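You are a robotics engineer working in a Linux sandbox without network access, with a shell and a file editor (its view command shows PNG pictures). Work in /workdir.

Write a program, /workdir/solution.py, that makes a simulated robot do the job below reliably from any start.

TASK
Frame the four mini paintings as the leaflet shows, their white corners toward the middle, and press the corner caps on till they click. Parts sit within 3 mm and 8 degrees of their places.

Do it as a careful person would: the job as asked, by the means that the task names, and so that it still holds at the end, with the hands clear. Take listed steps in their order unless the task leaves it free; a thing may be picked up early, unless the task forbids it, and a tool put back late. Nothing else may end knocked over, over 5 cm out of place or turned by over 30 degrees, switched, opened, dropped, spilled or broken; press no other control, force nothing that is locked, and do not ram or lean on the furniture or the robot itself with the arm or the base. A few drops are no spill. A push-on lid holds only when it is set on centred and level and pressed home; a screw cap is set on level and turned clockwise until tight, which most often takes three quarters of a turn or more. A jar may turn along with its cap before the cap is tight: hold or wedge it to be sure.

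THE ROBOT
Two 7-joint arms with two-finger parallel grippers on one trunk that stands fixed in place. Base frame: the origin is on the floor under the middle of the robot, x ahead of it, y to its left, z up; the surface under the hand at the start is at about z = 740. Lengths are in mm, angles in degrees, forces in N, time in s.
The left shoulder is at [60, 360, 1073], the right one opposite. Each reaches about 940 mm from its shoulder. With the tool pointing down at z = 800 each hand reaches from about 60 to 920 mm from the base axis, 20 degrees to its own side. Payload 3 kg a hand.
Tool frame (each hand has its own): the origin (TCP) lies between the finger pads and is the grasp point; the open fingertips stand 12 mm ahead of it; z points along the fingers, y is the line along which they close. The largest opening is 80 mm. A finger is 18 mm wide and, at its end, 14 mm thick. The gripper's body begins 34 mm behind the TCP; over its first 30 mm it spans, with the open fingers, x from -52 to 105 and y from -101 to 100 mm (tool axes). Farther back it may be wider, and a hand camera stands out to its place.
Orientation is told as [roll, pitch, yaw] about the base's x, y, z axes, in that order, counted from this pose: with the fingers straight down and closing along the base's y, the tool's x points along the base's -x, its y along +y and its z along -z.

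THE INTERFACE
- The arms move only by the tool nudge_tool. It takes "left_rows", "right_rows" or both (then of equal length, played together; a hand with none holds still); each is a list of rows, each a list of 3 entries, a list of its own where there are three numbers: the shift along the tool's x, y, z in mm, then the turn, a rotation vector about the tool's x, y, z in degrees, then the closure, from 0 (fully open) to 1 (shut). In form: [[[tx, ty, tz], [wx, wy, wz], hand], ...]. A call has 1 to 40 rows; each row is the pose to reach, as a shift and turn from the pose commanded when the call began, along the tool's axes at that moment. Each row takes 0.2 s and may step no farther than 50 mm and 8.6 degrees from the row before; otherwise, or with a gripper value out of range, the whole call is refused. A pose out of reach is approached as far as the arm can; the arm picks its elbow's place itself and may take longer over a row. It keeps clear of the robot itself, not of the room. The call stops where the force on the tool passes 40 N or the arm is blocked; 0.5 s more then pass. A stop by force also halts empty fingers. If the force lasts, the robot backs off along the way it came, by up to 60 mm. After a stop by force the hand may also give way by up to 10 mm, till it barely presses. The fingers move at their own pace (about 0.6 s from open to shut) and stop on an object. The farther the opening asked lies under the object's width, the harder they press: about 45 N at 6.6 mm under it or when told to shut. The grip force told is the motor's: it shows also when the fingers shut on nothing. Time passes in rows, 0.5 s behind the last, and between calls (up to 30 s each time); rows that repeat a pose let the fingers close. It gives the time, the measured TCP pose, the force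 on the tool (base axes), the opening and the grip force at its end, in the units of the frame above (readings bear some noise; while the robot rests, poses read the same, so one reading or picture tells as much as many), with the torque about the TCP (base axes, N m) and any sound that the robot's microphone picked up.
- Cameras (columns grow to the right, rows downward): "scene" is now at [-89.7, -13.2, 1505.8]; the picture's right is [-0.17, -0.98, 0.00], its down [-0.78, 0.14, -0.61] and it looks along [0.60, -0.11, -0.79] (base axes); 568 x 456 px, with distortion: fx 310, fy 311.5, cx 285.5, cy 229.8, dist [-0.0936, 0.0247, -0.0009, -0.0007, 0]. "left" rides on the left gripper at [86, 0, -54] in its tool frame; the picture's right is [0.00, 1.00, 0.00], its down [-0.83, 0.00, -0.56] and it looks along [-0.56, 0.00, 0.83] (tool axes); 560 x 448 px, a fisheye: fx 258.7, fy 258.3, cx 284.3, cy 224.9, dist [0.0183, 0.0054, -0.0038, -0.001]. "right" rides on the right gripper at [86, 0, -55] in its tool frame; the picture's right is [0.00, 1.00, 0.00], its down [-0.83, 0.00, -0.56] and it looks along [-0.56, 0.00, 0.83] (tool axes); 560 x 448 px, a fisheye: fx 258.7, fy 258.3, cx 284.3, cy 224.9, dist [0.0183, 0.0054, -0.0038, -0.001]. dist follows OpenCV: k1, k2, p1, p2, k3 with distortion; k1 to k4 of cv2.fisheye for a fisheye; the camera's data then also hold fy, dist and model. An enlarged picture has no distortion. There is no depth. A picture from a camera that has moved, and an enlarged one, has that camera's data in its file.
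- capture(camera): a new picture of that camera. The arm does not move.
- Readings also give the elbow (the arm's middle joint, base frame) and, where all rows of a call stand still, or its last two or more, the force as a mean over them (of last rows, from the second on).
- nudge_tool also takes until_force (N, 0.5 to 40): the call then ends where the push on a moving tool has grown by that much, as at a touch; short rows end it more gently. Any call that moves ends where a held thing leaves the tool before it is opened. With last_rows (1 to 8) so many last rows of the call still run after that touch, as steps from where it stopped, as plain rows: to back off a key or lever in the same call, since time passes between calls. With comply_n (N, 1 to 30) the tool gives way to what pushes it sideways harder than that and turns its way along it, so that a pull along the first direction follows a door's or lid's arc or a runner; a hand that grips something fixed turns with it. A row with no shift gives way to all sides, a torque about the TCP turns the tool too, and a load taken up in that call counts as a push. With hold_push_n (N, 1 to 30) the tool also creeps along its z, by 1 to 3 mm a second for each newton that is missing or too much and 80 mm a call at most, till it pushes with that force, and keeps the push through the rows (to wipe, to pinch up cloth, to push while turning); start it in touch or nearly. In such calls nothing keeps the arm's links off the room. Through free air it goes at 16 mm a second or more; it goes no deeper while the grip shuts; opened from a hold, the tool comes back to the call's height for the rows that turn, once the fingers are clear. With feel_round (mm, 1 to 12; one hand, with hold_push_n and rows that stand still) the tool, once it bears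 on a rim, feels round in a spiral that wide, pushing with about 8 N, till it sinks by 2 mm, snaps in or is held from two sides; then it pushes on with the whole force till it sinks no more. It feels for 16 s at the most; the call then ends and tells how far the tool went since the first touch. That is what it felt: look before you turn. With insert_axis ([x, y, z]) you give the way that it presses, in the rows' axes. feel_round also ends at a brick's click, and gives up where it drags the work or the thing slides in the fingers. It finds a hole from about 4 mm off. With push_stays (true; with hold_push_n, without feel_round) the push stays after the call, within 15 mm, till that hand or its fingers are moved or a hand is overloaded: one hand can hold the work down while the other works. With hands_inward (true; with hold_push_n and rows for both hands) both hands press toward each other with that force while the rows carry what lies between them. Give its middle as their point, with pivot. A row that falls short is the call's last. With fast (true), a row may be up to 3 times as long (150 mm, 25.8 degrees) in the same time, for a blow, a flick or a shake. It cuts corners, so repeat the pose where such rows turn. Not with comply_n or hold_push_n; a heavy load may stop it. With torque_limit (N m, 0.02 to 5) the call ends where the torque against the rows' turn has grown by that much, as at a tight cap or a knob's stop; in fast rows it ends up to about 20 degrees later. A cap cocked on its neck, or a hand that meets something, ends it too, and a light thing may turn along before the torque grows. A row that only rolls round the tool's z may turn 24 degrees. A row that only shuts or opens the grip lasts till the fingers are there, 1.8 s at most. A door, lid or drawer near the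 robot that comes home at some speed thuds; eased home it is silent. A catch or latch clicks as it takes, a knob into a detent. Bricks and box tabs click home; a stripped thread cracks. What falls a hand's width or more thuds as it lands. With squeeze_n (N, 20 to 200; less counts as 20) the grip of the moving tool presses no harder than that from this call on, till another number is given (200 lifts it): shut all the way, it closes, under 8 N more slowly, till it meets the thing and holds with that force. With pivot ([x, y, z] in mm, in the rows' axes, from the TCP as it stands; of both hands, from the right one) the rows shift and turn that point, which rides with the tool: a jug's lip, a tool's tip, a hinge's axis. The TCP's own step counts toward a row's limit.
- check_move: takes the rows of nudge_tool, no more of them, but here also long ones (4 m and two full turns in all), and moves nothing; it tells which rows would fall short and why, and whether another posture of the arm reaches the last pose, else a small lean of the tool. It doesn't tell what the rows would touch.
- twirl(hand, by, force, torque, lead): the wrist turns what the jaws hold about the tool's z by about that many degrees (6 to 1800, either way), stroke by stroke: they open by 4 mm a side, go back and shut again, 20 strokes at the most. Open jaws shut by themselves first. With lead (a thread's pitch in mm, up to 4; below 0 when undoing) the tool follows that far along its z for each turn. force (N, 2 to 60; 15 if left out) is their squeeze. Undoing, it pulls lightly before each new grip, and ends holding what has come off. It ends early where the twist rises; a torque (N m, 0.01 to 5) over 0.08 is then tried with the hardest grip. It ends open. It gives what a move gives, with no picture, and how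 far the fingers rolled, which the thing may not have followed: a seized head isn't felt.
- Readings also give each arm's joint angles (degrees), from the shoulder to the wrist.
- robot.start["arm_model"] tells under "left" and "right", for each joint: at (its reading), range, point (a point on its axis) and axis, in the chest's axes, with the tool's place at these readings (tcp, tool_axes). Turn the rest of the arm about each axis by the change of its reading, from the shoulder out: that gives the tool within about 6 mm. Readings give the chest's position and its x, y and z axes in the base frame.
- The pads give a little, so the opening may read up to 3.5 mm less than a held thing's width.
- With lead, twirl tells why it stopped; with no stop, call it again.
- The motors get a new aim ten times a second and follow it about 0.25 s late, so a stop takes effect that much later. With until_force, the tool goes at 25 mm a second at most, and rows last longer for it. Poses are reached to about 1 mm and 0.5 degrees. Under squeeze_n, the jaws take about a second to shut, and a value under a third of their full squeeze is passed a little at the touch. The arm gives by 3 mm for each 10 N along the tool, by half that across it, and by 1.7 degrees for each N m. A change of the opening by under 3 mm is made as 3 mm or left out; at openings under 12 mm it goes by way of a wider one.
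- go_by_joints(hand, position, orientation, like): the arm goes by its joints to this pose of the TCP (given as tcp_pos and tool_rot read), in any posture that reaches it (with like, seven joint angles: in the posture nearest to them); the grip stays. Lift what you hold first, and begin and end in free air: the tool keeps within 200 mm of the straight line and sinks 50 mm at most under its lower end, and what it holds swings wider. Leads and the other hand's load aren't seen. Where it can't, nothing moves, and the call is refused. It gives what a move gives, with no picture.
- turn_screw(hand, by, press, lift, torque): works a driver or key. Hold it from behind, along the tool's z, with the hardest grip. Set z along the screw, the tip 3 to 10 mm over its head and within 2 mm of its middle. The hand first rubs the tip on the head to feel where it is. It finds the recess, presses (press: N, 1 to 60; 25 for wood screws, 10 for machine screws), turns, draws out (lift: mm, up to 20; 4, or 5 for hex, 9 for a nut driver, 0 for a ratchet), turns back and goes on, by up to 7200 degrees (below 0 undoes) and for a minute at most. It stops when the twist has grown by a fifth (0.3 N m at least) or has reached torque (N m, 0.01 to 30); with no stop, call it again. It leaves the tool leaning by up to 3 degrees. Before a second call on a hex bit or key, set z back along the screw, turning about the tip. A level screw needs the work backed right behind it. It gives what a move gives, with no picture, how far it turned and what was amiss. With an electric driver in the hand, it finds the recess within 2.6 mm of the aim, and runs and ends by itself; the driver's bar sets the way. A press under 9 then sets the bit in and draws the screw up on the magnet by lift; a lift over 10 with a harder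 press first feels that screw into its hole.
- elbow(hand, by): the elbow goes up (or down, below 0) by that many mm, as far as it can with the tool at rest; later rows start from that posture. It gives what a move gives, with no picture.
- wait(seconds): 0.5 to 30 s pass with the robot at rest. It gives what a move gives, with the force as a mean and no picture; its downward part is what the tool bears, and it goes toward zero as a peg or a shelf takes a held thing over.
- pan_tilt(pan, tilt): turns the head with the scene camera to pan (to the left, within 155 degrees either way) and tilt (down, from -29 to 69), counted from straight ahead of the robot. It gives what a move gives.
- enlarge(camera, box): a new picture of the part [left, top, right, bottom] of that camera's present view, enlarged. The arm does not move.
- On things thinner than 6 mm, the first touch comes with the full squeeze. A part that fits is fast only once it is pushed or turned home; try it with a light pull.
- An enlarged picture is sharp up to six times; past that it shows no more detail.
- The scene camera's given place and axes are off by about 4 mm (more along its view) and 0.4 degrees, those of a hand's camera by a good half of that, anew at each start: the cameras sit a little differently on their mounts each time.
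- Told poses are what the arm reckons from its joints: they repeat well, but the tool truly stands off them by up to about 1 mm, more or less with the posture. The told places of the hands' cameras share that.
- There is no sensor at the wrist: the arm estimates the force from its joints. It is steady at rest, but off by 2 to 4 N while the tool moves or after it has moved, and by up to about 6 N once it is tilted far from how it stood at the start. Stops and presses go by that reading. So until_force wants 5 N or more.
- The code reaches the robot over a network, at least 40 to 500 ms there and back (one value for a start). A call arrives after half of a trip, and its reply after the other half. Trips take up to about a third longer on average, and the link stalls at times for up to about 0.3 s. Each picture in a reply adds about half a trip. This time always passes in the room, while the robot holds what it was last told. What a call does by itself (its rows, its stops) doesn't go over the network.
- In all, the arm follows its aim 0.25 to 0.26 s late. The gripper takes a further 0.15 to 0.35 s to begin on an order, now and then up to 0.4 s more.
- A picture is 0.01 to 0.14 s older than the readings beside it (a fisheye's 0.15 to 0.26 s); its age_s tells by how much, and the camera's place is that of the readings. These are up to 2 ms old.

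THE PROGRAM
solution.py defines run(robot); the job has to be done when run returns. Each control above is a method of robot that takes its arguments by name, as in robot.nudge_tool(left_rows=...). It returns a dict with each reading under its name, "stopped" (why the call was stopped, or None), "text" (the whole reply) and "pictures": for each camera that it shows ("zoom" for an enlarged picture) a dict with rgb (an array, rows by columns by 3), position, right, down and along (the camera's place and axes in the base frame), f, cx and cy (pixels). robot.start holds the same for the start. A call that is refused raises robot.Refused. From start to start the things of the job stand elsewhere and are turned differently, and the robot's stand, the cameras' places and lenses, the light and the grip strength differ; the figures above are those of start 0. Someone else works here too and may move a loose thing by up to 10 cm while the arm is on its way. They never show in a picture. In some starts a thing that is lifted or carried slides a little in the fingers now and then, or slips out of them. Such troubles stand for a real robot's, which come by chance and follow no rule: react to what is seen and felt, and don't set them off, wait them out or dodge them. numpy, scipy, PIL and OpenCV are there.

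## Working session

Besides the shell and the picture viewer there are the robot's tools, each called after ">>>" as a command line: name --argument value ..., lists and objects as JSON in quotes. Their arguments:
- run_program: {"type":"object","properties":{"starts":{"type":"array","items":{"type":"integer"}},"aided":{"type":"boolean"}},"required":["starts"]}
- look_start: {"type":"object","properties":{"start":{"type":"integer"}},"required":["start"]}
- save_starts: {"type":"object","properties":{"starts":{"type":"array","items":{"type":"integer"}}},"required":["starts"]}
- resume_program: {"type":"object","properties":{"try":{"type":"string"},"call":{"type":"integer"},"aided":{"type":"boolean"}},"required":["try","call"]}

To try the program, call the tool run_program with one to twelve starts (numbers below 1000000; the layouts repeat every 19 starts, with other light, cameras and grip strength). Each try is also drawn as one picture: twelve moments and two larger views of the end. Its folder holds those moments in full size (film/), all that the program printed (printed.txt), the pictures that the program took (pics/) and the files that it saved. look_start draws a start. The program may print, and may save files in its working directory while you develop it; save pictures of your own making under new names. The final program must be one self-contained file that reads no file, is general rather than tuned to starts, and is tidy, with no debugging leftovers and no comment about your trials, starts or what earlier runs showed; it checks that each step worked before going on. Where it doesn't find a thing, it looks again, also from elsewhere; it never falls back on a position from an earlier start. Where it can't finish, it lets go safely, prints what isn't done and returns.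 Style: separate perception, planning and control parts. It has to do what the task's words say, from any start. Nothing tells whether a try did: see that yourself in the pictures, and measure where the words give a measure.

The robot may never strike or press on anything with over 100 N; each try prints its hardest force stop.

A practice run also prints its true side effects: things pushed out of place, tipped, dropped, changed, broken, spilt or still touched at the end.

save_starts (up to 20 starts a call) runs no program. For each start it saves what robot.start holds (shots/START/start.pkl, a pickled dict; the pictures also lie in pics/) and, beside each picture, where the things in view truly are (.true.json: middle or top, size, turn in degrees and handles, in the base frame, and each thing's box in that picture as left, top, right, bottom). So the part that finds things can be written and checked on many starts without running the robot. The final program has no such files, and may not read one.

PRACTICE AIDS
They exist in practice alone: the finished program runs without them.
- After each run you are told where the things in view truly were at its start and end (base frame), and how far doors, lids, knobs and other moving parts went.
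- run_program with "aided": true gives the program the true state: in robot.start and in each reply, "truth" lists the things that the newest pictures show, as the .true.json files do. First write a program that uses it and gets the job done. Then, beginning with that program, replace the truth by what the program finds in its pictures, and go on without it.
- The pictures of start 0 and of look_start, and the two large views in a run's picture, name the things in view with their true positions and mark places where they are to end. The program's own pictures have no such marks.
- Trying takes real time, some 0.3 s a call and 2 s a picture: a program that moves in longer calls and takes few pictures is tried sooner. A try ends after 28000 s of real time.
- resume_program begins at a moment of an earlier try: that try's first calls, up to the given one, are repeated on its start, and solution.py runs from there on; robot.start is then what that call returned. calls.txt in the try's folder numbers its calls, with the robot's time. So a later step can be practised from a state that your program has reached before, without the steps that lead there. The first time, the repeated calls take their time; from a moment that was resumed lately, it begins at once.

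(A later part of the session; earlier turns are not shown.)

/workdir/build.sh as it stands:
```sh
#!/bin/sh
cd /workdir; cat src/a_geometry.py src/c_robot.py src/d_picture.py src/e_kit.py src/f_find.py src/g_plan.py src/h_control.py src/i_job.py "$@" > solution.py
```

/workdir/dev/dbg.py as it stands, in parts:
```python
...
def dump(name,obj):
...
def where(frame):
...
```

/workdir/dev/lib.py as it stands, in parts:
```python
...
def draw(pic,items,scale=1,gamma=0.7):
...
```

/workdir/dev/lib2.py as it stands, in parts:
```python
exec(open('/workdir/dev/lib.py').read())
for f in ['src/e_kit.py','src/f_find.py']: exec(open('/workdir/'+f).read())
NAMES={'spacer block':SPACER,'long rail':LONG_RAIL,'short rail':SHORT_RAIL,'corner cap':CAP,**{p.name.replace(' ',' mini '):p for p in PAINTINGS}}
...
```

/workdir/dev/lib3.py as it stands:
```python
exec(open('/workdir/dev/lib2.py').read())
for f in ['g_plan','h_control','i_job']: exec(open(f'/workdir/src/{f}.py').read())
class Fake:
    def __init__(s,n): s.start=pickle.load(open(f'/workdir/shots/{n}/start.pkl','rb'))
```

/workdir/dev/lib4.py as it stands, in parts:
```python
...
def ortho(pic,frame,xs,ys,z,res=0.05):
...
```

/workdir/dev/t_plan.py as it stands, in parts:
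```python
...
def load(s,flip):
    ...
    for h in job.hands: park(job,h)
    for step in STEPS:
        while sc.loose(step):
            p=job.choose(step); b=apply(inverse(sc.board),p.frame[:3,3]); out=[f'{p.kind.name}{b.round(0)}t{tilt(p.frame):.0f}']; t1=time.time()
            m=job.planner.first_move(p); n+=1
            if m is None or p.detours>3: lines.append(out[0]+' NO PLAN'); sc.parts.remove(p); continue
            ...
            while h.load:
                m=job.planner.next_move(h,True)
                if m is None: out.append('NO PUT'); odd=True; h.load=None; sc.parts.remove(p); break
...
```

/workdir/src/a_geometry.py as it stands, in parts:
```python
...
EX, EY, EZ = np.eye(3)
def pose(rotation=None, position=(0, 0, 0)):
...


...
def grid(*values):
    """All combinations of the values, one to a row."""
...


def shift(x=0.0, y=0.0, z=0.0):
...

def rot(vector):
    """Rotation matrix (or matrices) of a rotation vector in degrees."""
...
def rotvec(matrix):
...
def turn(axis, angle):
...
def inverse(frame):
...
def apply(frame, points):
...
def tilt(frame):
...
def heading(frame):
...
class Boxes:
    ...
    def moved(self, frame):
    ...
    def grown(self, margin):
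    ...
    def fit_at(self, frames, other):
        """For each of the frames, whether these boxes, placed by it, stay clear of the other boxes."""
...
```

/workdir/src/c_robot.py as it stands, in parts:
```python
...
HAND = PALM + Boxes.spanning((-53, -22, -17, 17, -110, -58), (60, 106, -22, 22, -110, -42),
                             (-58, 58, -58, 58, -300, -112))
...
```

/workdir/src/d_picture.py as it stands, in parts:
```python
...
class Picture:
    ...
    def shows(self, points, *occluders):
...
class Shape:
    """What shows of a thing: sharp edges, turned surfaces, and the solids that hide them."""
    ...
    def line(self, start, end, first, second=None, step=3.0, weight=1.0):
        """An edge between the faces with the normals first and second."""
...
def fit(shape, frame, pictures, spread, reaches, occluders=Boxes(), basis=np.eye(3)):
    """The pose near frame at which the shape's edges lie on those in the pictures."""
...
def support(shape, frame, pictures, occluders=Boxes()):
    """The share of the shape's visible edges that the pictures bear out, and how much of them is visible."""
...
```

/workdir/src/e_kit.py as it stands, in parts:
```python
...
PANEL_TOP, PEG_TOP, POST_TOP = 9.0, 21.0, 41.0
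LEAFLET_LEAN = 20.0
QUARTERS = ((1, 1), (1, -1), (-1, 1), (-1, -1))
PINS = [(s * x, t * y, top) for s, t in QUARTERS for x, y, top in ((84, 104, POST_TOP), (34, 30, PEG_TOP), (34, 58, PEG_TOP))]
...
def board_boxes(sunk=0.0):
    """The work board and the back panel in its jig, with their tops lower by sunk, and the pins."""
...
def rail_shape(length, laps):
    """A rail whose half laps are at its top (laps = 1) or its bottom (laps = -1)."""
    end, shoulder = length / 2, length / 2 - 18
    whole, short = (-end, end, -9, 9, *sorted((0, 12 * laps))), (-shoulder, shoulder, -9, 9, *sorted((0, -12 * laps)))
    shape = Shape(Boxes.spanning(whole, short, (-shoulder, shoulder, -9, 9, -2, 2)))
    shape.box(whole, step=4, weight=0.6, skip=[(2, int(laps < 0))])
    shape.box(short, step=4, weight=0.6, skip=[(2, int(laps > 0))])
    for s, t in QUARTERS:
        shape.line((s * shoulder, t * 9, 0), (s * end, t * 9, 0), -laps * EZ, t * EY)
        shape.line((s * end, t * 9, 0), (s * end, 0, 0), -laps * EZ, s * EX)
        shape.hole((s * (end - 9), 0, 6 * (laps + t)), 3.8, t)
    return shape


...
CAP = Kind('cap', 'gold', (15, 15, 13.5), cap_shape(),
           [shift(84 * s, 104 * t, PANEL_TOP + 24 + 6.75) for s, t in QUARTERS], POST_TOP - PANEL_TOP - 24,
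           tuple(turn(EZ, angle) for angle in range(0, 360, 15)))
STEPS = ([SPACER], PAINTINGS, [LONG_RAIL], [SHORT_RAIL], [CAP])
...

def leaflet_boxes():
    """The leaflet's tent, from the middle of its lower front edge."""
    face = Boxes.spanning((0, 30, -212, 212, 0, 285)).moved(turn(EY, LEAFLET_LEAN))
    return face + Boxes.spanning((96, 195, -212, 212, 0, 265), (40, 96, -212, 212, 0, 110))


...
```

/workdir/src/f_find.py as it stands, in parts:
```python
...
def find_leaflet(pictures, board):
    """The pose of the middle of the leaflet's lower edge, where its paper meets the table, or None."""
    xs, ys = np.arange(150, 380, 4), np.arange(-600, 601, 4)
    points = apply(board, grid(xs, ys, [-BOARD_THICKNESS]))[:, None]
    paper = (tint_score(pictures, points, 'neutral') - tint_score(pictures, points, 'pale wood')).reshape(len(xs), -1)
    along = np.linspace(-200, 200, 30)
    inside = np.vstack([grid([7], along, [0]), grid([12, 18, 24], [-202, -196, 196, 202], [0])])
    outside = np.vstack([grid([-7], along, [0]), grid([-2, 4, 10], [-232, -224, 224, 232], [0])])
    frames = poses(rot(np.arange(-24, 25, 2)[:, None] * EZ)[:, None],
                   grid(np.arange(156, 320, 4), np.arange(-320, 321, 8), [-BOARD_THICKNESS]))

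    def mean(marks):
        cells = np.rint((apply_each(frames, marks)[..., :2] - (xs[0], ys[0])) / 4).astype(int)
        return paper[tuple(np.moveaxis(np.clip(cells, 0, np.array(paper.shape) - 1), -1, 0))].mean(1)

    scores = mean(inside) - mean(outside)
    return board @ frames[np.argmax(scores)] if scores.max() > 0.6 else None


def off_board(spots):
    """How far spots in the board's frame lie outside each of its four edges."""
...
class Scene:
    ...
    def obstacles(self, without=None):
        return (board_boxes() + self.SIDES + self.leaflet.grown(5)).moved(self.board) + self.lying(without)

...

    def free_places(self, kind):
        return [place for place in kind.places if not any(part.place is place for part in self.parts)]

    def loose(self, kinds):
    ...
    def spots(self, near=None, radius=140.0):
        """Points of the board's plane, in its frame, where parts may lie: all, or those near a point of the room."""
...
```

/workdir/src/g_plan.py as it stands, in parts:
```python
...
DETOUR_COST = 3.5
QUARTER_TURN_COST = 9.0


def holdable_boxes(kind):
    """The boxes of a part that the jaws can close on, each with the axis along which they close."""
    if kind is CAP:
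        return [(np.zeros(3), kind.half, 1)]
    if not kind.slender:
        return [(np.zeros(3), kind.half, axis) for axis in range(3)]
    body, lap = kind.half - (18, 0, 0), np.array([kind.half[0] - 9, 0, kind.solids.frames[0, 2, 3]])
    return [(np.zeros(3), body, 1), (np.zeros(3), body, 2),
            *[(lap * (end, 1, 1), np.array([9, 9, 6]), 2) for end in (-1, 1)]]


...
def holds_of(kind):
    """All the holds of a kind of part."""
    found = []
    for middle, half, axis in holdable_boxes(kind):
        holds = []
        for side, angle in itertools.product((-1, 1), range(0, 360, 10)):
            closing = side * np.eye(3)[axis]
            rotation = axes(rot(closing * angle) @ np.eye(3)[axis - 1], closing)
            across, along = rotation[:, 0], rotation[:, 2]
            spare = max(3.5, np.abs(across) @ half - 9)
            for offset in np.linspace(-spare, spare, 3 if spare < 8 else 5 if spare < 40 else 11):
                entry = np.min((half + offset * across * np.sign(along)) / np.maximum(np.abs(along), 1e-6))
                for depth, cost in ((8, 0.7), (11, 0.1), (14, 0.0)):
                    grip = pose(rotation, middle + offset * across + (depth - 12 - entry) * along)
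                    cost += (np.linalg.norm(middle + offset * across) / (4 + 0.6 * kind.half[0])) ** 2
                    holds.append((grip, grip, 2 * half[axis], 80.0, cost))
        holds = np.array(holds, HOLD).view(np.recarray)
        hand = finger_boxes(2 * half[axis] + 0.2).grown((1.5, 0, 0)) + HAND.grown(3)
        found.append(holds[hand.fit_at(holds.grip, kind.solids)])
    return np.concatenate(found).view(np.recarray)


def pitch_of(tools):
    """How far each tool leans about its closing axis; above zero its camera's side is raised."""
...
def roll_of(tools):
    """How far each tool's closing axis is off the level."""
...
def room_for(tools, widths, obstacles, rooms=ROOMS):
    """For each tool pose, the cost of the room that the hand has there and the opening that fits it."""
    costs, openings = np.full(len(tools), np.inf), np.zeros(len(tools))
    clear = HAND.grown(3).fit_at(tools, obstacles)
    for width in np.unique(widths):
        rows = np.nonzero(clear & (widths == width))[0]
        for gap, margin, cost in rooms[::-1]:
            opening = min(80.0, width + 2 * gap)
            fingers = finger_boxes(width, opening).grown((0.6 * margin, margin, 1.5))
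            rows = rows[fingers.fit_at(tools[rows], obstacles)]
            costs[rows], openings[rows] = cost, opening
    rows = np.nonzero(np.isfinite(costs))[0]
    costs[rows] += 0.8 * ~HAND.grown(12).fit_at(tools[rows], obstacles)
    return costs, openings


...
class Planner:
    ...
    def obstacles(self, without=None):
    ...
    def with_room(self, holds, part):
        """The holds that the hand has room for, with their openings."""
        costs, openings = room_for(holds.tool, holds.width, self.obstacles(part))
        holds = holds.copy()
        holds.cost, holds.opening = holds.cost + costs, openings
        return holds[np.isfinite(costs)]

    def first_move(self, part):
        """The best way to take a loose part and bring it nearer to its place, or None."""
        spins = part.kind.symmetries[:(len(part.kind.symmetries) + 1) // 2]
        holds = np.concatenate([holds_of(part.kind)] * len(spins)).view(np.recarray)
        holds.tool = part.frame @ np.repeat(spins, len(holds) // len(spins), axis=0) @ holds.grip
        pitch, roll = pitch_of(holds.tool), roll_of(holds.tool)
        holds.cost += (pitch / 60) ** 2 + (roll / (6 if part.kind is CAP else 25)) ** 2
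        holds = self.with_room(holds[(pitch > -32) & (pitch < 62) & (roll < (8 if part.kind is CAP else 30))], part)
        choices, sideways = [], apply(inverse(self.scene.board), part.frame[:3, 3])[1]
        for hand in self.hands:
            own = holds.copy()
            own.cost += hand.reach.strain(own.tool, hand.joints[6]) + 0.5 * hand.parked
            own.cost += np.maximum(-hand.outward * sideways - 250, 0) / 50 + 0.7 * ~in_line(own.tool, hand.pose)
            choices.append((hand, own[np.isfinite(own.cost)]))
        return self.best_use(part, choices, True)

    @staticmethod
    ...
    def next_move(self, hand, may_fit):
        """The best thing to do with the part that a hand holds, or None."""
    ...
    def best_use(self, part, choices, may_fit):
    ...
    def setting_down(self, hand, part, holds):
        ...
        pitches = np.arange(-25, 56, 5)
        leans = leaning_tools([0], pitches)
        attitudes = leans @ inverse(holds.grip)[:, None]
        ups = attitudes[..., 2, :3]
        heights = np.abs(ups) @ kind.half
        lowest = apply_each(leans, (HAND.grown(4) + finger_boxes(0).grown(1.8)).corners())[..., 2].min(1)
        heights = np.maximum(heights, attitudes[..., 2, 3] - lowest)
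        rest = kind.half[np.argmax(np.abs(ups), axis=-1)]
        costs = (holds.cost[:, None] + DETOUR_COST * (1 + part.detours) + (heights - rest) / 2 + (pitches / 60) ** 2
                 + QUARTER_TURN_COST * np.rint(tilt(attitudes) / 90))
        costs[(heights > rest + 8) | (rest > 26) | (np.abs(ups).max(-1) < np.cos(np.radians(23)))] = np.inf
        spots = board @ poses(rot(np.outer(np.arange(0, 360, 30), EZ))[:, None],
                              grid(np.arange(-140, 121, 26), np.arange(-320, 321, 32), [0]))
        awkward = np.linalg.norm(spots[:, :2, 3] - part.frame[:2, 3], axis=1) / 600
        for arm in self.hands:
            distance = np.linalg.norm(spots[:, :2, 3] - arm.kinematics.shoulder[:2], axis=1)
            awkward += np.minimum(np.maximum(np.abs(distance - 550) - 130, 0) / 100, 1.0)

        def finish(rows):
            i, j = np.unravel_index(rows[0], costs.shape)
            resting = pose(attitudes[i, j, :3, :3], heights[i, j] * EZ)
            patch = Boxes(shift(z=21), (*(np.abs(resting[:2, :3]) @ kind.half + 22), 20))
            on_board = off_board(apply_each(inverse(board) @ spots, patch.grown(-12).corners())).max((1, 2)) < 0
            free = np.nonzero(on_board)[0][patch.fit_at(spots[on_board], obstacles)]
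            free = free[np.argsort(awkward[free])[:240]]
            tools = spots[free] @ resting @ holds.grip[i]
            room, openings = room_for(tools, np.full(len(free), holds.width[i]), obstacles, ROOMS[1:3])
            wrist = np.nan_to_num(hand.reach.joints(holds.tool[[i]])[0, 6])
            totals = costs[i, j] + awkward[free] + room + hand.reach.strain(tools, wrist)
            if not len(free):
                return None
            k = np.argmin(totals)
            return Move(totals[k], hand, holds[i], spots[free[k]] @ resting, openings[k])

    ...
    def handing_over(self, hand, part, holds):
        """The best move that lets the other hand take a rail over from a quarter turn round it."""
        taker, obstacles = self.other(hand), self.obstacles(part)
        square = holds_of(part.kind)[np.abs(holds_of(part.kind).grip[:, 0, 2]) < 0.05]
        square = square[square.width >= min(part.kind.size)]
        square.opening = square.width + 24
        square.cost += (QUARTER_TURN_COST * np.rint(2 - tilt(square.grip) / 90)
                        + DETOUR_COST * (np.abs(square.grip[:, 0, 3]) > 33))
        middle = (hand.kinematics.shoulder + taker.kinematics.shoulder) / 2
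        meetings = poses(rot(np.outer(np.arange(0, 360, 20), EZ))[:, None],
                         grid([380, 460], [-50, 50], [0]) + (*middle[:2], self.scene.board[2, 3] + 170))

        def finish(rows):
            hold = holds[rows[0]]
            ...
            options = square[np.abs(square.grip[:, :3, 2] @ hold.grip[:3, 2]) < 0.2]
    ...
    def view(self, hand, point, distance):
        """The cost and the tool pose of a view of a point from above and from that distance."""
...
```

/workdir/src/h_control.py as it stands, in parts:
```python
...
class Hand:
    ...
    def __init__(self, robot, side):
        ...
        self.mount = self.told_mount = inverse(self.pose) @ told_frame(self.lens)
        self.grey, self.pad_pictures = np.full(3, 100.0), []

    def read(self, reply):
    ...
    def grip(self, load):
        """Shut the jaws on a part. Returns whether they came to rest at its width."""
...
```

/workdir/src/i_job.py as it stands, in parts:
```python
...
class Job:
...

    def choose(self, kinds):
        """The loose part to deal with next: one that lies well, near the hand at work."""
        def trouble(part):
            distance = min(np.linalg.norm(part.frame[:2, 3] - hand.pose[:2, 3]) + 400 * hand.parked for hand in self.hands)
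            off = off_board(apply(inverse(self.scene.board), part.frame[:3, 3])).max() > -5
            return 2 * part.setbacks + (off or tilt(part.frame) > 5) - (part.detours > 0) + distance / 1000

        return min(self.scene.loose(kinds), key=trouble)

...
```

```bash
cd /workdir; cp -r src src_v1; python3 - <<'EOF'
import re
def sub(f,a,b,n=1):
    s=open(f).read(); assert s.count(a)>=1,(f,a); open(f,'w').write(s.replace(a,b) if n==0 else s.replace(a,b,n))
K='src/e_kit.py'; P='src/g_plan.py'; F='src/f_find.py'
sub(K,"end, shoulder = length / 2, length / 2 - 18\n","end, shoulder = length / 2, length / 2 - LAP_LENGTH\n")
sub(K,"LEAFLET_LEAN = 20.0\n","LAP_LENGTH = 18.5\nLEAFLET_LEAN = 20.0\n")
sub(K,'''def leaflet_boxes():''','''def leaflet_shape():
    """The lower and side edges of the leaflet's face, from the middle of the lower one."""
    shape, lean = Shape(), rot(EY * LEAFLET_LEAN)
    shape.line(-205 * EY, 205 * EY, -lean[:, 0], step=8)
    for s in (-1, 1):
        shape.line(s * 210 * EY, s * 210 * EY + 120 * lean[:, 2], -lean[:, 0], step=8)
    return shape


def leaflet_boxes():''')
sub(F,"    return board @ frames[np.argmax(scores)] if scores.max() > 0.6 else None\n",
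"""    if scores.max() < 0.6:
        return None
    screens = board_boxes().moved(board)
    return fit(leaflet_shape(), board @ frames[np.argmax(scores)], pictures, (3, 5, 0.5, 0.01, 0.01, 1.5), (6, 4, 2), screens)
""")
EOF
cat > /tmp/a.py <<'EOF'
exec(open('/workdir/dev/lib4.py').read())
ims=[]
for s in (3,14,8,4):
    pics,B,truth=pickle.load(open(f'/tmp/s{s}.pkl','rb')); L=find_leaflet(pics,B); L0=pickle.load(open(f'/workdir/data/scene{s}.pkl','rb'))[1]
    print(s,(inverse(B)@L)[:3,3].round(1),round(heading(inverse(B)@L),1),L0[:3,3].round(),round(heading(L0)),support(leaflet_shape(),L,pics))
    best=sorted(pics,key=lambda p:-p.shows(apply(L,leaflet_shape().points)).sum())[0]
    ims.append(draw(best,[(leaflet_shape(),L)]))
cv2.imwrite('/workdir/v/a.jpg',np.vstack([np.hstack(ims[:2]),np.hstack(ims[2:])]))
EOF
ls /tmp/s3.pkl; grep -n "def draw" -A8 dev/lib.py dev/lib2.py | head -30; OMP_NUM_THREADS=1 python3 /tmp/a.py
```

```text
/tmp/s3.pkl
dev/lib.py:6:def draw(pic,items,scale=1,gamma=0.7):
dev/lib.py-7-    im=(255*(pic.rgb[...,::-1]/255.)**gamma).astype(np.uint8).copy()
dev/lib.py-8-    if scale!=1: im=cv2.resize(im,None,fx=scale,fy=scale,interpolation=cv2.INTER_CUBIC)
dev/lib.py-9-    for it in items:
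dev/lib.py-10-        m=Match(it[0],it[1],pic,it[2] if len(it)>2 else Boxes(),1.0)
dev/lib.py-11-        for uv,a in zip(m.pixels,m.agreement(it[1])):
dev/lib.py-12-            cv2.circle(im,tuple((((uv+0.5)*scale-0.5)*16).astype(int)),16,(0,255,0) if a>0.4 else (0,0,255),-1,cv2.LINE_AA,4)
dev/lib.py-13-    return im
dev/lib.py-14-def tile(ims,cols,path,size=None):
3 [207.9  39.5 -17.7] -5.2 [208.  40. -18.] -6 (np.float64(0.46642848118509417), np.float64(324.0))
14 [189.2  88.2 -17.7] -3.9 [188.  88. -18.] -4 (np.float64(0.4614393914976742), np.float64(324.0))
8 [ 211.9 -112.1  -17.7] 8.5 [ 212. -112.  -18.] 8 (np.float64(0.41927097807149877), np.float64(324.0))
4 [221.8  29.5 -17.5] -8.7 [220.  32. -18.] -8 (np.float64(0.5193397236720095), np.float64(313.0))
```

View /workdir/v/a.jpg

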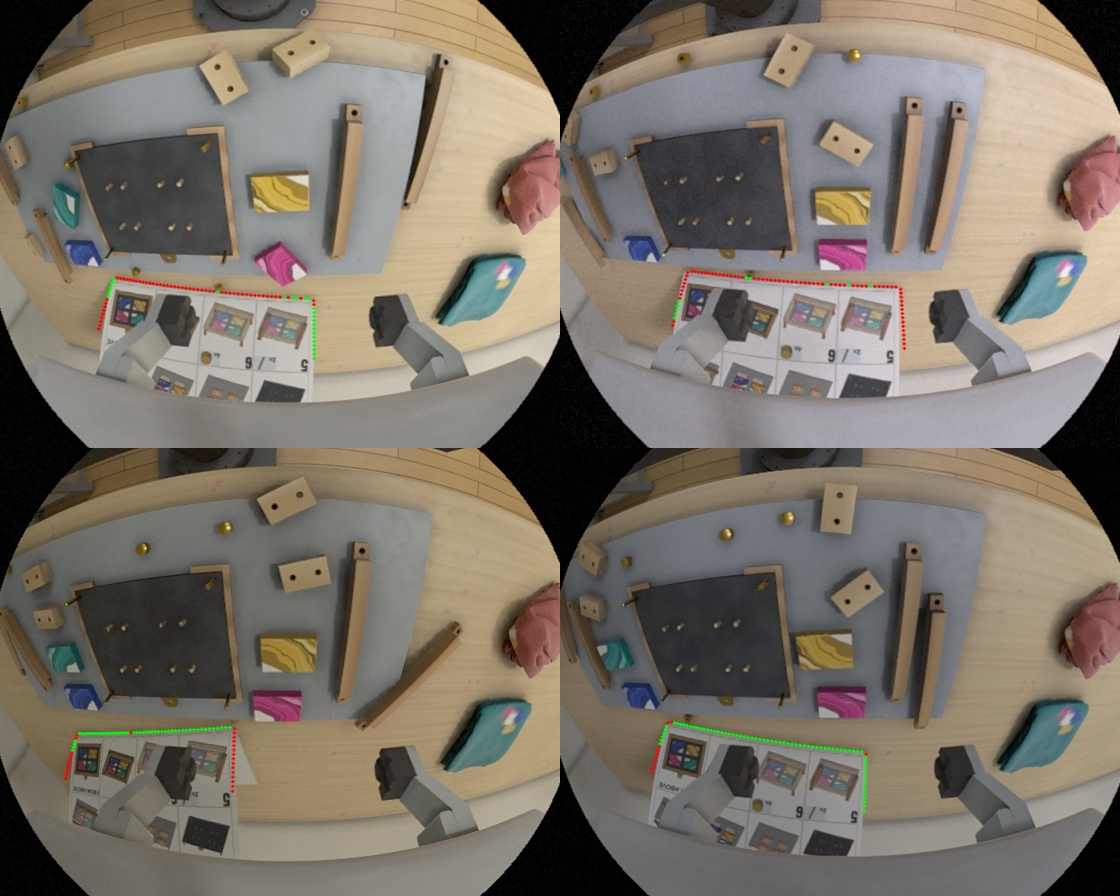

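```bash
cd /workdir; cat > /tmp/a.py <<'EOF'
exec(open('/workdir/dev/lib4.py').read())
ims=[]
for s in (3,14,8,4):
    pics,B,truth=pickle.load(open(f'/tmp/s{s}.pkl','rb')); L=find_leaflet(pics,B)
    print(s,[(round(support(leaflet_shape(),L,[p])[0],2),(inverse(L)@p.frame)[:3,3].round()) for p in pics])
    L2=fit(leaflet_shape(),L,pics,(3,5,5,0.01,3,1.5),(6,4,2,1)); d=inverse(L)@L2; print('  free',d[:3,3].round(1),rotvec(d).round(1),support(leaflet_shape(),L2,pics))
    if s in(3,14):
      for p in sorted(pics,key=lambda p:-p.shows(apply(L,leaflet_shape().points)).sum())[:3]:
        ims.append(ortho(p,L,(-45,25),(-90,50) if s==14 else (-40,100),0,0.25))
cv2.imwrite('/workdir/v/a.jpg',np.hstack(ims)[:,:1400])
EOF
OMP_NUM_THREADS=1 python3 /tmp/a.py
```

```text
3 [(np.float64(0.31), array([-385.,  118.,  322.])), (np.float64(0.66), array([-151.,  278.,  323.])), (np.float64(0.34), array([-346., -263.,  318.])), (np.float64(0.5), array([ -94., -376.,  318.]))]
  free [-2.3 -0.7  5.3] [-0.2  1.9  0.1] (np.float64(0.6961177177297952), np.float64(316.0))
14 [(np.float64(0.23), array([-351.,   81.,  324.])), (np.float64(0.67), array([-117.,  232.,  324.])), (np.float64(0.27), array([-323., -299.,  319.])), (np.float64(0.63), array([ -77., -419.,  318.]))]
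  free [-1.5 -0.9  4.5] [-0.2  2.8 -0. ] (np.float64(0.6875593824142656), np.float64(323.0))
8 [(np.float64(0.4), array([-315.,  348.,  319.])), (np.float64(0.27), array([-55., 447., 320.])), (np.float64(0.21), array([-373.,  -28.,  320.])), (np.float64(0.75), array([-156., -201.,  321.]))]
  free [-3.1  0.1  5.9] [0.1 0.9 0.2] (np.float64(0.6808106360912349), np.float64(324.0))
4 [(np.float64(0.51), array([-396.,  106.,  322.])), (np.float64(0.69), array([-176.,  281.,  322.])), (np.float64(0.6), array([-331., -268.,  321.])), (np.float64(0.23), array([ -78., -364.,  320.]))]
  free [-2.5  0.5  3.8] [-0.2  1.4 -0.2] (np.float64(0.6694678977644525), np.float64(313.0))
```

View /workdir/v/a.jpg

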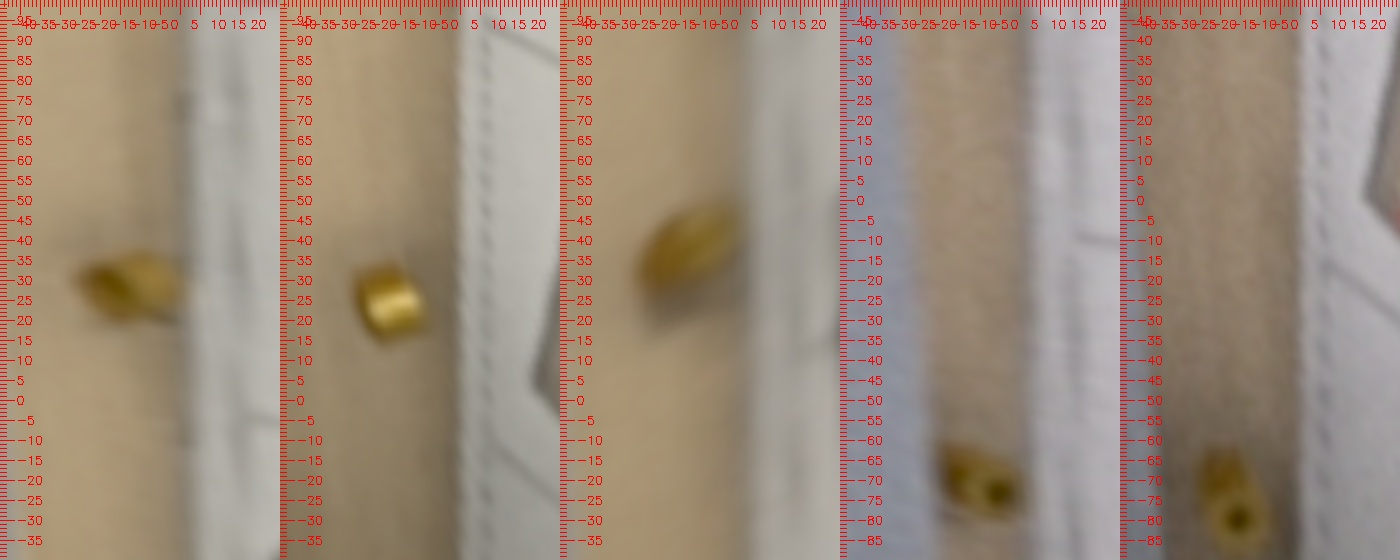

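```bash
cd /workdir; cat > dev/sub.py <<'EOF'
def sub(f,a,b,n=1):
    f={'A':'a_geometry','C':'c_robot','D':'d_picture','K':'e_kit','F':'f_find','P':'g_plan','H':'h_control','J':'i_job'}[f]; f=f'/workdir/src/{f}.py'
    s=open(f).read(); assert s.count(a)>=1,(f,a); assert n==0 or s.count(a)==1,('many',a); open(f,'w').write(s.replace(a,b))
EOF
python3 - <<'EOF'
exec(open('/workdir/dev/sub.py').read())
sub('F',"(3, 5, 0.5, 0.01, 0.01, 1.5), (6, 4, 2), screens)","(3, 5, 4, 0.01, 2, 1.5), (6, 4, 3, 2), screens)")
sub('F','''"""The pose of the middle of the leaflet's lower edge, where its paper meets the table, or None."""''','''"""The pose of the middle of the leaflet's lower edge, or None."""''')
sub('F',"self.SIDES + self.leaflet.grown(5))","self.SIDES + self.leaflet.grown(1))")
sub('P',"itertools.product((-1, 1), range(0, 360, 10)):","itertools.product((-1, 1), range(0, 360, 5 if kind is CAP else 10)):")
sub('P',"body, lap = kind.half - (18, 0, 0)","body, lap = kind.half - (LAP_LENGTH, 0, 0)")
sub('P',"    clear = HAND.grown(3).fit_at(tools, obstacles)\n","    clear = HAND.fit_at(tools, obstacles)\n")
sub('P',"""    costs[rows] += 0.8 * ~HAND.grown(12).fit_at(tools[rows], obstacles)
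""","""    for margin, cost in ((12.0, 0.8), (5.0, 1.2), (2.5, 2.5)):
        rows = rows[~HAND.grown(margin).fit_at(tools[rows], obstacles)]
        costs[rows] += cost
""")
sub('P',"QUARTER_TURN_COST = 9.0\n","QUARTER_TURN_COST = 5.5\n")
sub('P','''        costs, openings = room_for(holds.tool, holds.width, self.obstacles(part))
''','''        costs, openings = room_for(holds.tool, holds.width, self.obstacles(part) + self.bases.moved(shift(z=-85)))
''')
sub('P','''    def first_move(self, part):
        """The best way to take a loose part and bring it nearer to its place, or None."""
        spins = part.kind.symmetries[:(len(part.kind.symmetries) + 1) // 2]
        holds = np.concatenate([holds_of(part.kind)] * len(spins)).view(np.recarray)
        holds.tool = part.frame @ np.repeat(spins, len(holds) // len(spins), axis=0) @ holds.grip
        pitch, roll = pitch_of(holds.tool), roll_of(holds.tool)
        holds.cost += (pitch / 60) ** 2 + (roll / (6 if part.kind is CAP else 25)) ** 2
        holds = self.with_room(holds[(pitch > -32) & (pitch < 62) & (roll < (8 if part.kind is CAP else 30))], part)
        choices, sideways = [], apply(inverse(self.scene.board), part.frame[:3, 3])[1]
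''','''    def holds_on(self, part):
        """The holds that can be had on a loose part."""
        spins = part.kind.symmetries[:(len(part.kind.symmetries) + 1) // 2]
        holds = np.concatenate([holds_of(part.kind)] * len(spins)).view(np.recarray)
        holds.tool = part.frame @ np.repeat(spins, len(holds) // len(spins), axis=0) @ holds.grip
        pitch, roll = pitch_of(holds.tool), roll_of(holds.tool)
        holds.cost += (pitch / 60) ** 2 + (roll / (6 if part.kind is CAP else 25)) ** 2
        holds = holds[(pitch > -32) & (pitch < 62) & (roll < (8 if part.kind is CAP else 30))]
        found = [self.with_room(holds, part)]
        if part.kind is CAP and self.scene.overhang(part) > 0:
            lying = abs(tilt(part.frame) - 90) < 45
            for skew in (-20, -10, 10, 20) if lying else (-5, 5):
                skewed = holds.copy()
                skewed.tool = pose(None, part.frame[:3, 3]) @ turn(EZ, skew) @ shift(*-part.frame[:3, 3]) @ holds.tool
                skewed.cost += lying * (skew / 15) ** 2
                skewed = self.with_room(skewed, part)
                found.append(skewed[skewed.opening > skewed.width + lying * (2 + abs(skew) / 4)])
        return np.concatenate(found).view(np.recarray)

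    def first_move(self, part, may_fit):
        """The best way to take a loose part and bring it nearer to its place, or None."""
        holds = self.holds_on(part)
        choices, sideways = [], apply(inverse(self.scene.board), part.frame[:3, 3])[1]
''')
sub('P',"        return self.best_use(part, choices, True)\n","        return self.best_use(part, choices, may_fit)\n")
sub('P','''        costs = (holds.cost[:, None] + DETOUR_COST * (1 + part.detours) + (heights - rest) / 2 + (pitches / 60) ** 2
                 + QUARTER_TURN_COST * np.rint(tilt(attitudes) / 90))
        costs[(heights > rest + 8) | (rest > 26) | (np.abs(ups).max(-1) < np.cos(np.radians(23)))] = np.inf
''','''        turns_left = np.rint(tilt(attitudes) / 90)
        costs = (holds.cost[:, None] + DETOUR_COST * (1 + part.detours) + (heights - rest) / 2 + (pitches / 60) ** 2
                 + (QUARTER_TURN_COST + DETOUR_COST * part.detours) * turns_left)
        aslant = np.abs(ups).max(-1) < np.cos(np.radians(np.where(turns_left > 0, 17, 27)))
        costs[(heights > rest + 8) | (rest > 26) | aslant] = np.inf
''')
sub('P','''            free = free[np.argsort(awkward[free])[:240]]
            tools = spots[free] @ resting @ holds.grip[i]
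''','''            cramped = awkward[free] + 0.8 * ~patch.grown((20, 20, 0)).fit_at(spots[free], obstacles)
            if turns_left[i, j]:
                cramped += 2.0 * ~patch.grown((105, 15, 0)).fit_at(spots[free], obstacles)
            free, cramped = free[np.argsort(cramped)[:240]], np.sort(cramped)[:240]
            tools = spots[free] @ resting @ holds.grip[i]
''')
sub('P',"totals = costs[i, j] + awkward[free] + room","totals = costs[i, j] + cramped + room")
sub('P',"grid([380, 460], [-50, 50], [0]) + (*middle[:2], self.scene.board[2, 3] + 170))","grid([400, 480, 560], [-70, 0, 70], [170, 270]) + (*middle[:2], self.scene.board[2, 3]))")
sub('P',"+ DETOUR_COST * (np.abs(square.grip[:, 0, 3]) > 33))","+ DETOUR_COST * (np.abs(square.grip[:, 0, 3]) > 33))")
sub('F','''    def free_places(self, kind):''','''    def overhang(self, part):
        """How far a part's middle lies outside the board."""
        return off_board(apply(inverse(self.board), part.frame[:3, 3])).max()

    def behind_board(self):
        """The loose caps between the board and the leaflet, which the finished frame would shut in."""
        return [part for part in self.loose([CAP]) if off_board(apply(inverse(self.board), part.frame[:3, 3]))[1] > 0]

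    def free_places(self, kind):''')
s=open('/workdir/dev/t_plan.py').read()
s=s.replace("""    for step in STEPS:
        while sc.loose(step):
            p=job.choose(step);""","""    for step in (None,*STEPS):
        while (sc.loose(step) if step else sc.behind_board()):
            p=job.choose(sc.loose(step) if step else sc.behind_board());""").replace("first_move(p)","first_move(p,bool(step))").replace("next_move(h,True)","next_move(h,bool(step))")
open('/workdir/dev/t_plan.py','w').write(s)
sub('J','''    def choose(self, kinds):''','''    def choose(self, parts):''')
sub('J','''            off = off_board(apply(inverse(self.scene.board), part.frame[:3, 3])).max() > -5
''','''            off = self.scene.overhang(part) > -5
''')
sub('J',"return min(self.scene.loose(kinds), key=trouble)","return min(parts, key=trouble)")
EOF
cat > /tmp/a.py <<'EOF'
exec(open('/workdir/dev/lib4.py').read())
for s in range(19):
    pics,B,truth=pickle.load(open(f'/tmp/s{s}.pkl','rb')); L=find_leaflet(pics,B); d=list(pickle.load(open(f'/workdir/data/scene{s}.pkl','rb')))
    L=inverse(B)@L; print(s,(L-d[1])[:3,3].round(1),rotvec(inverse(d[1])@L).round(1),end='; '); d[1]=L
    pickle.dump(d,open(f'/workdir/data/scene{s}.pkl','wb'))
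EOF
export OMP_NUM_THREADS=1; python3 /tmp/a.py; cat > dev/all_plan.sh <<'EOF'
export OMP_NUM_THREADS=1; cd /workdir
python3 dev/t_plan.py $1 0 1 2 3 4 5 6 7 8 9 > /tmp/p1 2>&1 &
python3 dev/t_plan.py $1 10 11 12 13 14 15 16 17 18 > /tmp/p2 2>&1; wait; cat /tmp/p1 /tmp/p2 | cut -c1-230
EOF
sh dev/all_plan.sh 1
```

```text
0 [-2.8 -2.5  5. ] [-0.  -0.5  0.5]; 1 [-3.5 -3.   4.9] [-0.   0.1  0.7]; 2 [-1.3 -5.2  5.9] [-0.   0.5 -1.2]; 3 [-2.5 -1.2  5.5] [-0.1  1.2  0.9]; 4 [-0.8 -1.6  4.4] [-0.1  0.8 -0.8]; 5 [-1.2  2.   4.8] [-0.  -0.   1.1]; 6 [-2.1  1.3  3.7] [-0.1  0.8 -0.9]; 7 [-2.8 -2.8  4.8] [ 0.  -0.2 -0.9]; 8 [-3.2 -0.4  6.1] [0.1 0.5 0.7]; 9 [-3.8 -2.2  5.4] [0.3 7.4 0.2]; 10 [-3.1 -0.3  4.2] [-0.1  1.5  0.2]; 11 [-1.4 -3.   5.1] [ 0.1 -0.5 -0.8]; 12 [-1.4 -2.8  5.2] [-0.1  0.7  0.8]; 13 [-1.   0.8  6. ] [-0.  -0.4  0.6]; 14 [-0.3 -0.6  4.7] [-0.1  1.8  0.1]; 15 [-2.7  1.1  3.2] [ 0.4  3.5 -0.5]; 16 [-0.7 -1.2  4.2] [-0.3  1.3 -0.1]; 17 [-3.8  3.2  5.3] [0.3 2.3 0.8]; 18 [-2.1  1.4  4.7] [ 0.1  1.2 -0. ]; 0 19 takes 7s
    cap[153. -69. -10.]t90 r c14.9 p0 r0 w15/27 x-8 DOWN p0 t90 [ -10. -192.    8.] c12.4 1s
    cap[ -10. -192.    7.]t90 l c13.3 p-10 r0 w15/35 x-11 DOWN p55 t25 [-140.  160.    9.] c10.5 1s
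    cap[-43. 367. -10.]t90 l c8.6 p-20 r0 w15/22 x-11 DOWN p45 t25 [-36. 256.   9.] c6.0 0s
1 16 takes 6s
    short rail[   9. -392.   -9.]t90 r c6.6 p-10 r0 w24/36 x-55 HAND c4.1 x0 [  8.  15.   6. 108.  43.  77. -34.] [  25.   18.   15.  114.   58.   13. -155.] fit p-0 c1.0 3s
2 18 takes 6s
    cap[-196.  -48.  -11.]t180 l c16.4 p50 r0 w15/18 x6 DOWN p-25 t105 [ -10. -224.    9.] c11.9 2s
    cap[ -10. -224.    8.]t90 l c12.8 p-10 r0 w15/35 x11 DOWN p55 t25 [ -10. -192.    9.] c10.5 1s
3 21 takes 9s
    cap[188.  72. -10.]t90 r c15.2 p-10 r0 w15/35 x-8 DOWN p-10 t90 [-88. 192.   8.] c12.7 2s
    long rail[-94. 378.  -6.]t0 NO PLAN
    cap[-88. 192.   8.]t90 r c11.3 p45 r0 w15/27 x-10 DOWN p-20 t25 [-62. 256.   9.] c8.8 0s
    cap[-195. -236.  -11.]t180 l c17.0 p-0 r0 w15/35 x-0 DOWN p-0 t180 [-36. 224.   7.] c15.5 1s
    cap[-36. 224.   7.]t180 l c20.2 p-20 r0 w15/35 x8 DOWN p55 t105 [-140.  160.    9.] c18.5 1s
    cap[-140.  160.    8.]t90 l c19.5 p-20 r0 w15/35 x11 DOWN p55 t15 [-140.  160.    8.] c12.9 1s
4 19 takes 5s
    cap[ 164. -108.  -11.]t180 r c23.7 p-10 r0 w15/18 x2 DOWN p-10 t180 [ 120. -320.    7.] c18.2 1s
    cap[ 120. -320.    7.]t180 r c21.7 p-20 r0 w15/35 x8 DOWN p55 t105 [ 120. -320.    9.] c19.1 1s
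    cap[ 120. -320.    8.]t90 r c15.0 p-10 r0 w15/35 x8 DOWN p55 t25 [ 120. -320.    9.] c13.8 0s
5 16 takes 7s
    short rail[  82. -392.   -9.]t90 r c7.0 p-0 r0 w24/31 x-52 HAND c4.4 x0 [  21.   20.   17.  112.   49.    7. -152.] [ 10.  28.   6.  89.  37.  86. -35.] fit p0 c1.0 4s
6 17 takes 5s
    cap[-182.  -25.  -10.]t90 r c9.0 p-15 r0 w15/22 x-11 DOWN p55 t20 [-140.  160.    9.] c6.5 1s
7 17 takes 6s
    short rail[ -78. -385.   -8.]t90 r c7.9 p10 r0 w24/31 x-52 HAND c4.8 x26 [  21.   23.   15.  107.   54.   16. -165.] [  9.  19.   6. 103.  42.  77. -22.] fit p0 c1.1 4s
    cap[-187. -242.  -11.]t90 l c10.5 p-10 r0 w15/35 x-8 NOROUTE DOWN p55 t25 [ -62. -192.    9.] c7.2 0s
    cap[ -62. -192.    7.]t0 NOROUTE l c1.2 p0 r0 w15/35 x0 fit p-0 c0.4 0s
8 16 takes 3s
    cap[153. 100. -11.]t90 NO PLAN
    short rail[ -32. -376.   -9.]t90 NO PLAN
9 18 takes 4s
    cap[157.  55. -11.]t0 l c5.9 p-0 r0 w15/35 x-0 DOWN p0 t0 [ -62. -192.    7.] c4.5 1s
    spacer[-184.  233.    8.]t34 l c12.0 p44 r22 w52/72 x0 DOWN p55 t15 [-140. -192.   14.] c8.1 1s
10 19 takes 10s
    spacer[-203.  263.   -2.]t90 l c13.5 p30 r0 w52/72 x0 DOWN p30 t90 [-140.  192.   16.] c12.2 1s
    spacer[-140.  192.   16.]t90 r c13.6 p60 r0 w52/72 x0 DOWN p-15 t15 [-140.  192.   14.] c10.1 1s
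    long rail[ -1. 386.  -9.]t90 l c6.8 p0 r0 w24/28 x51 HAND c4.2 x-0 [  21.   20.   17.  112.   49.    7. -152.] [ 10.  28.   6.  89.  38.  86. -35.] fit p0 c1.5 4s
    cap[-183.   65.  -10.]t90 r c8.9 p45 r0 w15/22 x-10 DOWN p-20 t25 [-36. 256.   9.] c5.8 0s
11 17 takes 4s
    spacer[-189.  103.    1.]t59 r c7.7 p-9 r0 w52/72 x0 DOWN p50 t0 [-114. -192.   10.] c6.2 1s
12 17 takes 3s
    cap[-181.  184.  -11.]t90 r c12.7 p-10 r0 w15/18 x-11 DOWN p55 t25 [-10. 192.   9.] c7.3 0s
13 19 takes 9s
    short rail[ -12. -389.   -9.]t90 r c7.2 p-10 r0 w24/31 x-55 HAND c4.3 x0 [  8.  15.   6. 108.  43.  77. -34.] [  25.   18.   15.  114.   58.   13. -155.] fit p-0 c1.2 3s
    cap[-194.  180.  -11.]t180 r c16.9 p-0 r0 w15/35 x0 DOWN p0 t180 [-114. -192.    7.] c15.4 1s
    cap[-114. -192.    7.]t180 r c20.1 p-20 r0 w15/35 x8 DOWN p55 t105 [-140. -160.    9.] c18.2 1s
    cap[-140. -160.    7.]t90 r c19.4 p-20 r0 w15/35 x11 DOWN p55 t15 [-140. -160.    8.] c12.8 0s
14 23 takes 7s
    cap[164.  24. -11.]t180 l c20.1 p-10 r0 w15/35 x-2 DOWN p-10 t180 [  16. -192.    7.] c17.2 1s
    cap[  16. -192.    7.]t180 r c20.0 p-20 r0 w15/35 x8 DOWN p55 t105 [  68. -224.    9.] c18.3 1s
    cap[  68. -224.    7.]t90 r c14.6 p-10 r0 w15/35 x11 DOWN p55 t25 [  68. -224.    9.] c12.8 0s
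    cap[-194. -199.  -11.]t180 r c15.5 p50 r0 w15/18 x-6 DOWN p-25 t105 [ -10. -288.    9.] c10.9 1s
    cap[ -10. -288.    7.]t90 r c11.4 p40 r0 w15/27 x-11 DOWN p-25 t25 [ -10. -288.    9.] c9.0 0s
    cap[-195.   -9.  -11.]t180 r c15.8 p50 r0 w15/18 x-6 DOWN p-25 t105 [ -10. -288.    9.] c11.1 1s
    cap[ -10. -288.    7.]t90 r c11.4 p40 r0 w15/27 x-11 DOWN p-25 t25 [ -10. -288.    9.] c9.0 0s
15 18 takes 5s
    spacer[-201.  252.   -2.]t90 r c13.7 p-0 r0 w52/72 x0 DOWN p-0 t90 [-114. -224.   16.] c12.1 1s
    spacer[-114. -224.   16.]t90 r c12.2 p50 r0 w52/72 x0 DOWN p-20 t20 [ -88. -256.   15.] c10.4 1s
16 19 takes 9s
    short rail[   8. -392.   -9.]t90 r c6.4 p0 r0 w24/31 x-52 HAND c4.2 x0 [  21.   20.   17.  112.   49.    7. -152.] [ 10.  28.   6.  89.  37.  86. -35.] fit p0 c1.1 3s
    cap[-195.   -9.  -11.]t180 l c16.0 p-0 r0 w15/35 x-0 DOWN p0 t180 [-114. -192.    7.] c15.1 2s
    cap[-114. -192.    7.]t180 r c20.9 p-20 r0 w15/35 x8 DOWN p55 t105 [-140. -160.    9.] c18.6 1s
    cap[-140. -160.    8.]t90 r c19.7 p-20 r0 w15/35 x11 DOWN p45 t25 [-140. -160.    9.] c13.1 1s
17 17 takes 5s
    cap[155.  41. -11.]t0 l c7.1 p-0 r0 w15/35 x3 DOWN p0 t0 [ -62. -256.    7.] c5.6 1s
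18 19 takes 5s
    pink painting[114. 165.   9.]t0 l c7.4 p-10 r0 w50/62 x15 DOWN p-10 t0 [-114. -192.    8.] c5.6 0s
    cap[-182.  -78.  -10.]t90 r c9.2 p-10 r0 w15/18 x-8 DOWN p55 t25 [-140.  160.    9.] c6.7 1s
    cap[-182.  -37.  -10.]t90 r c9.4 p-15 r0 w15/22 x-11 DOWN p55 t20 [-140.  160.    9.] c6.5 0s
```

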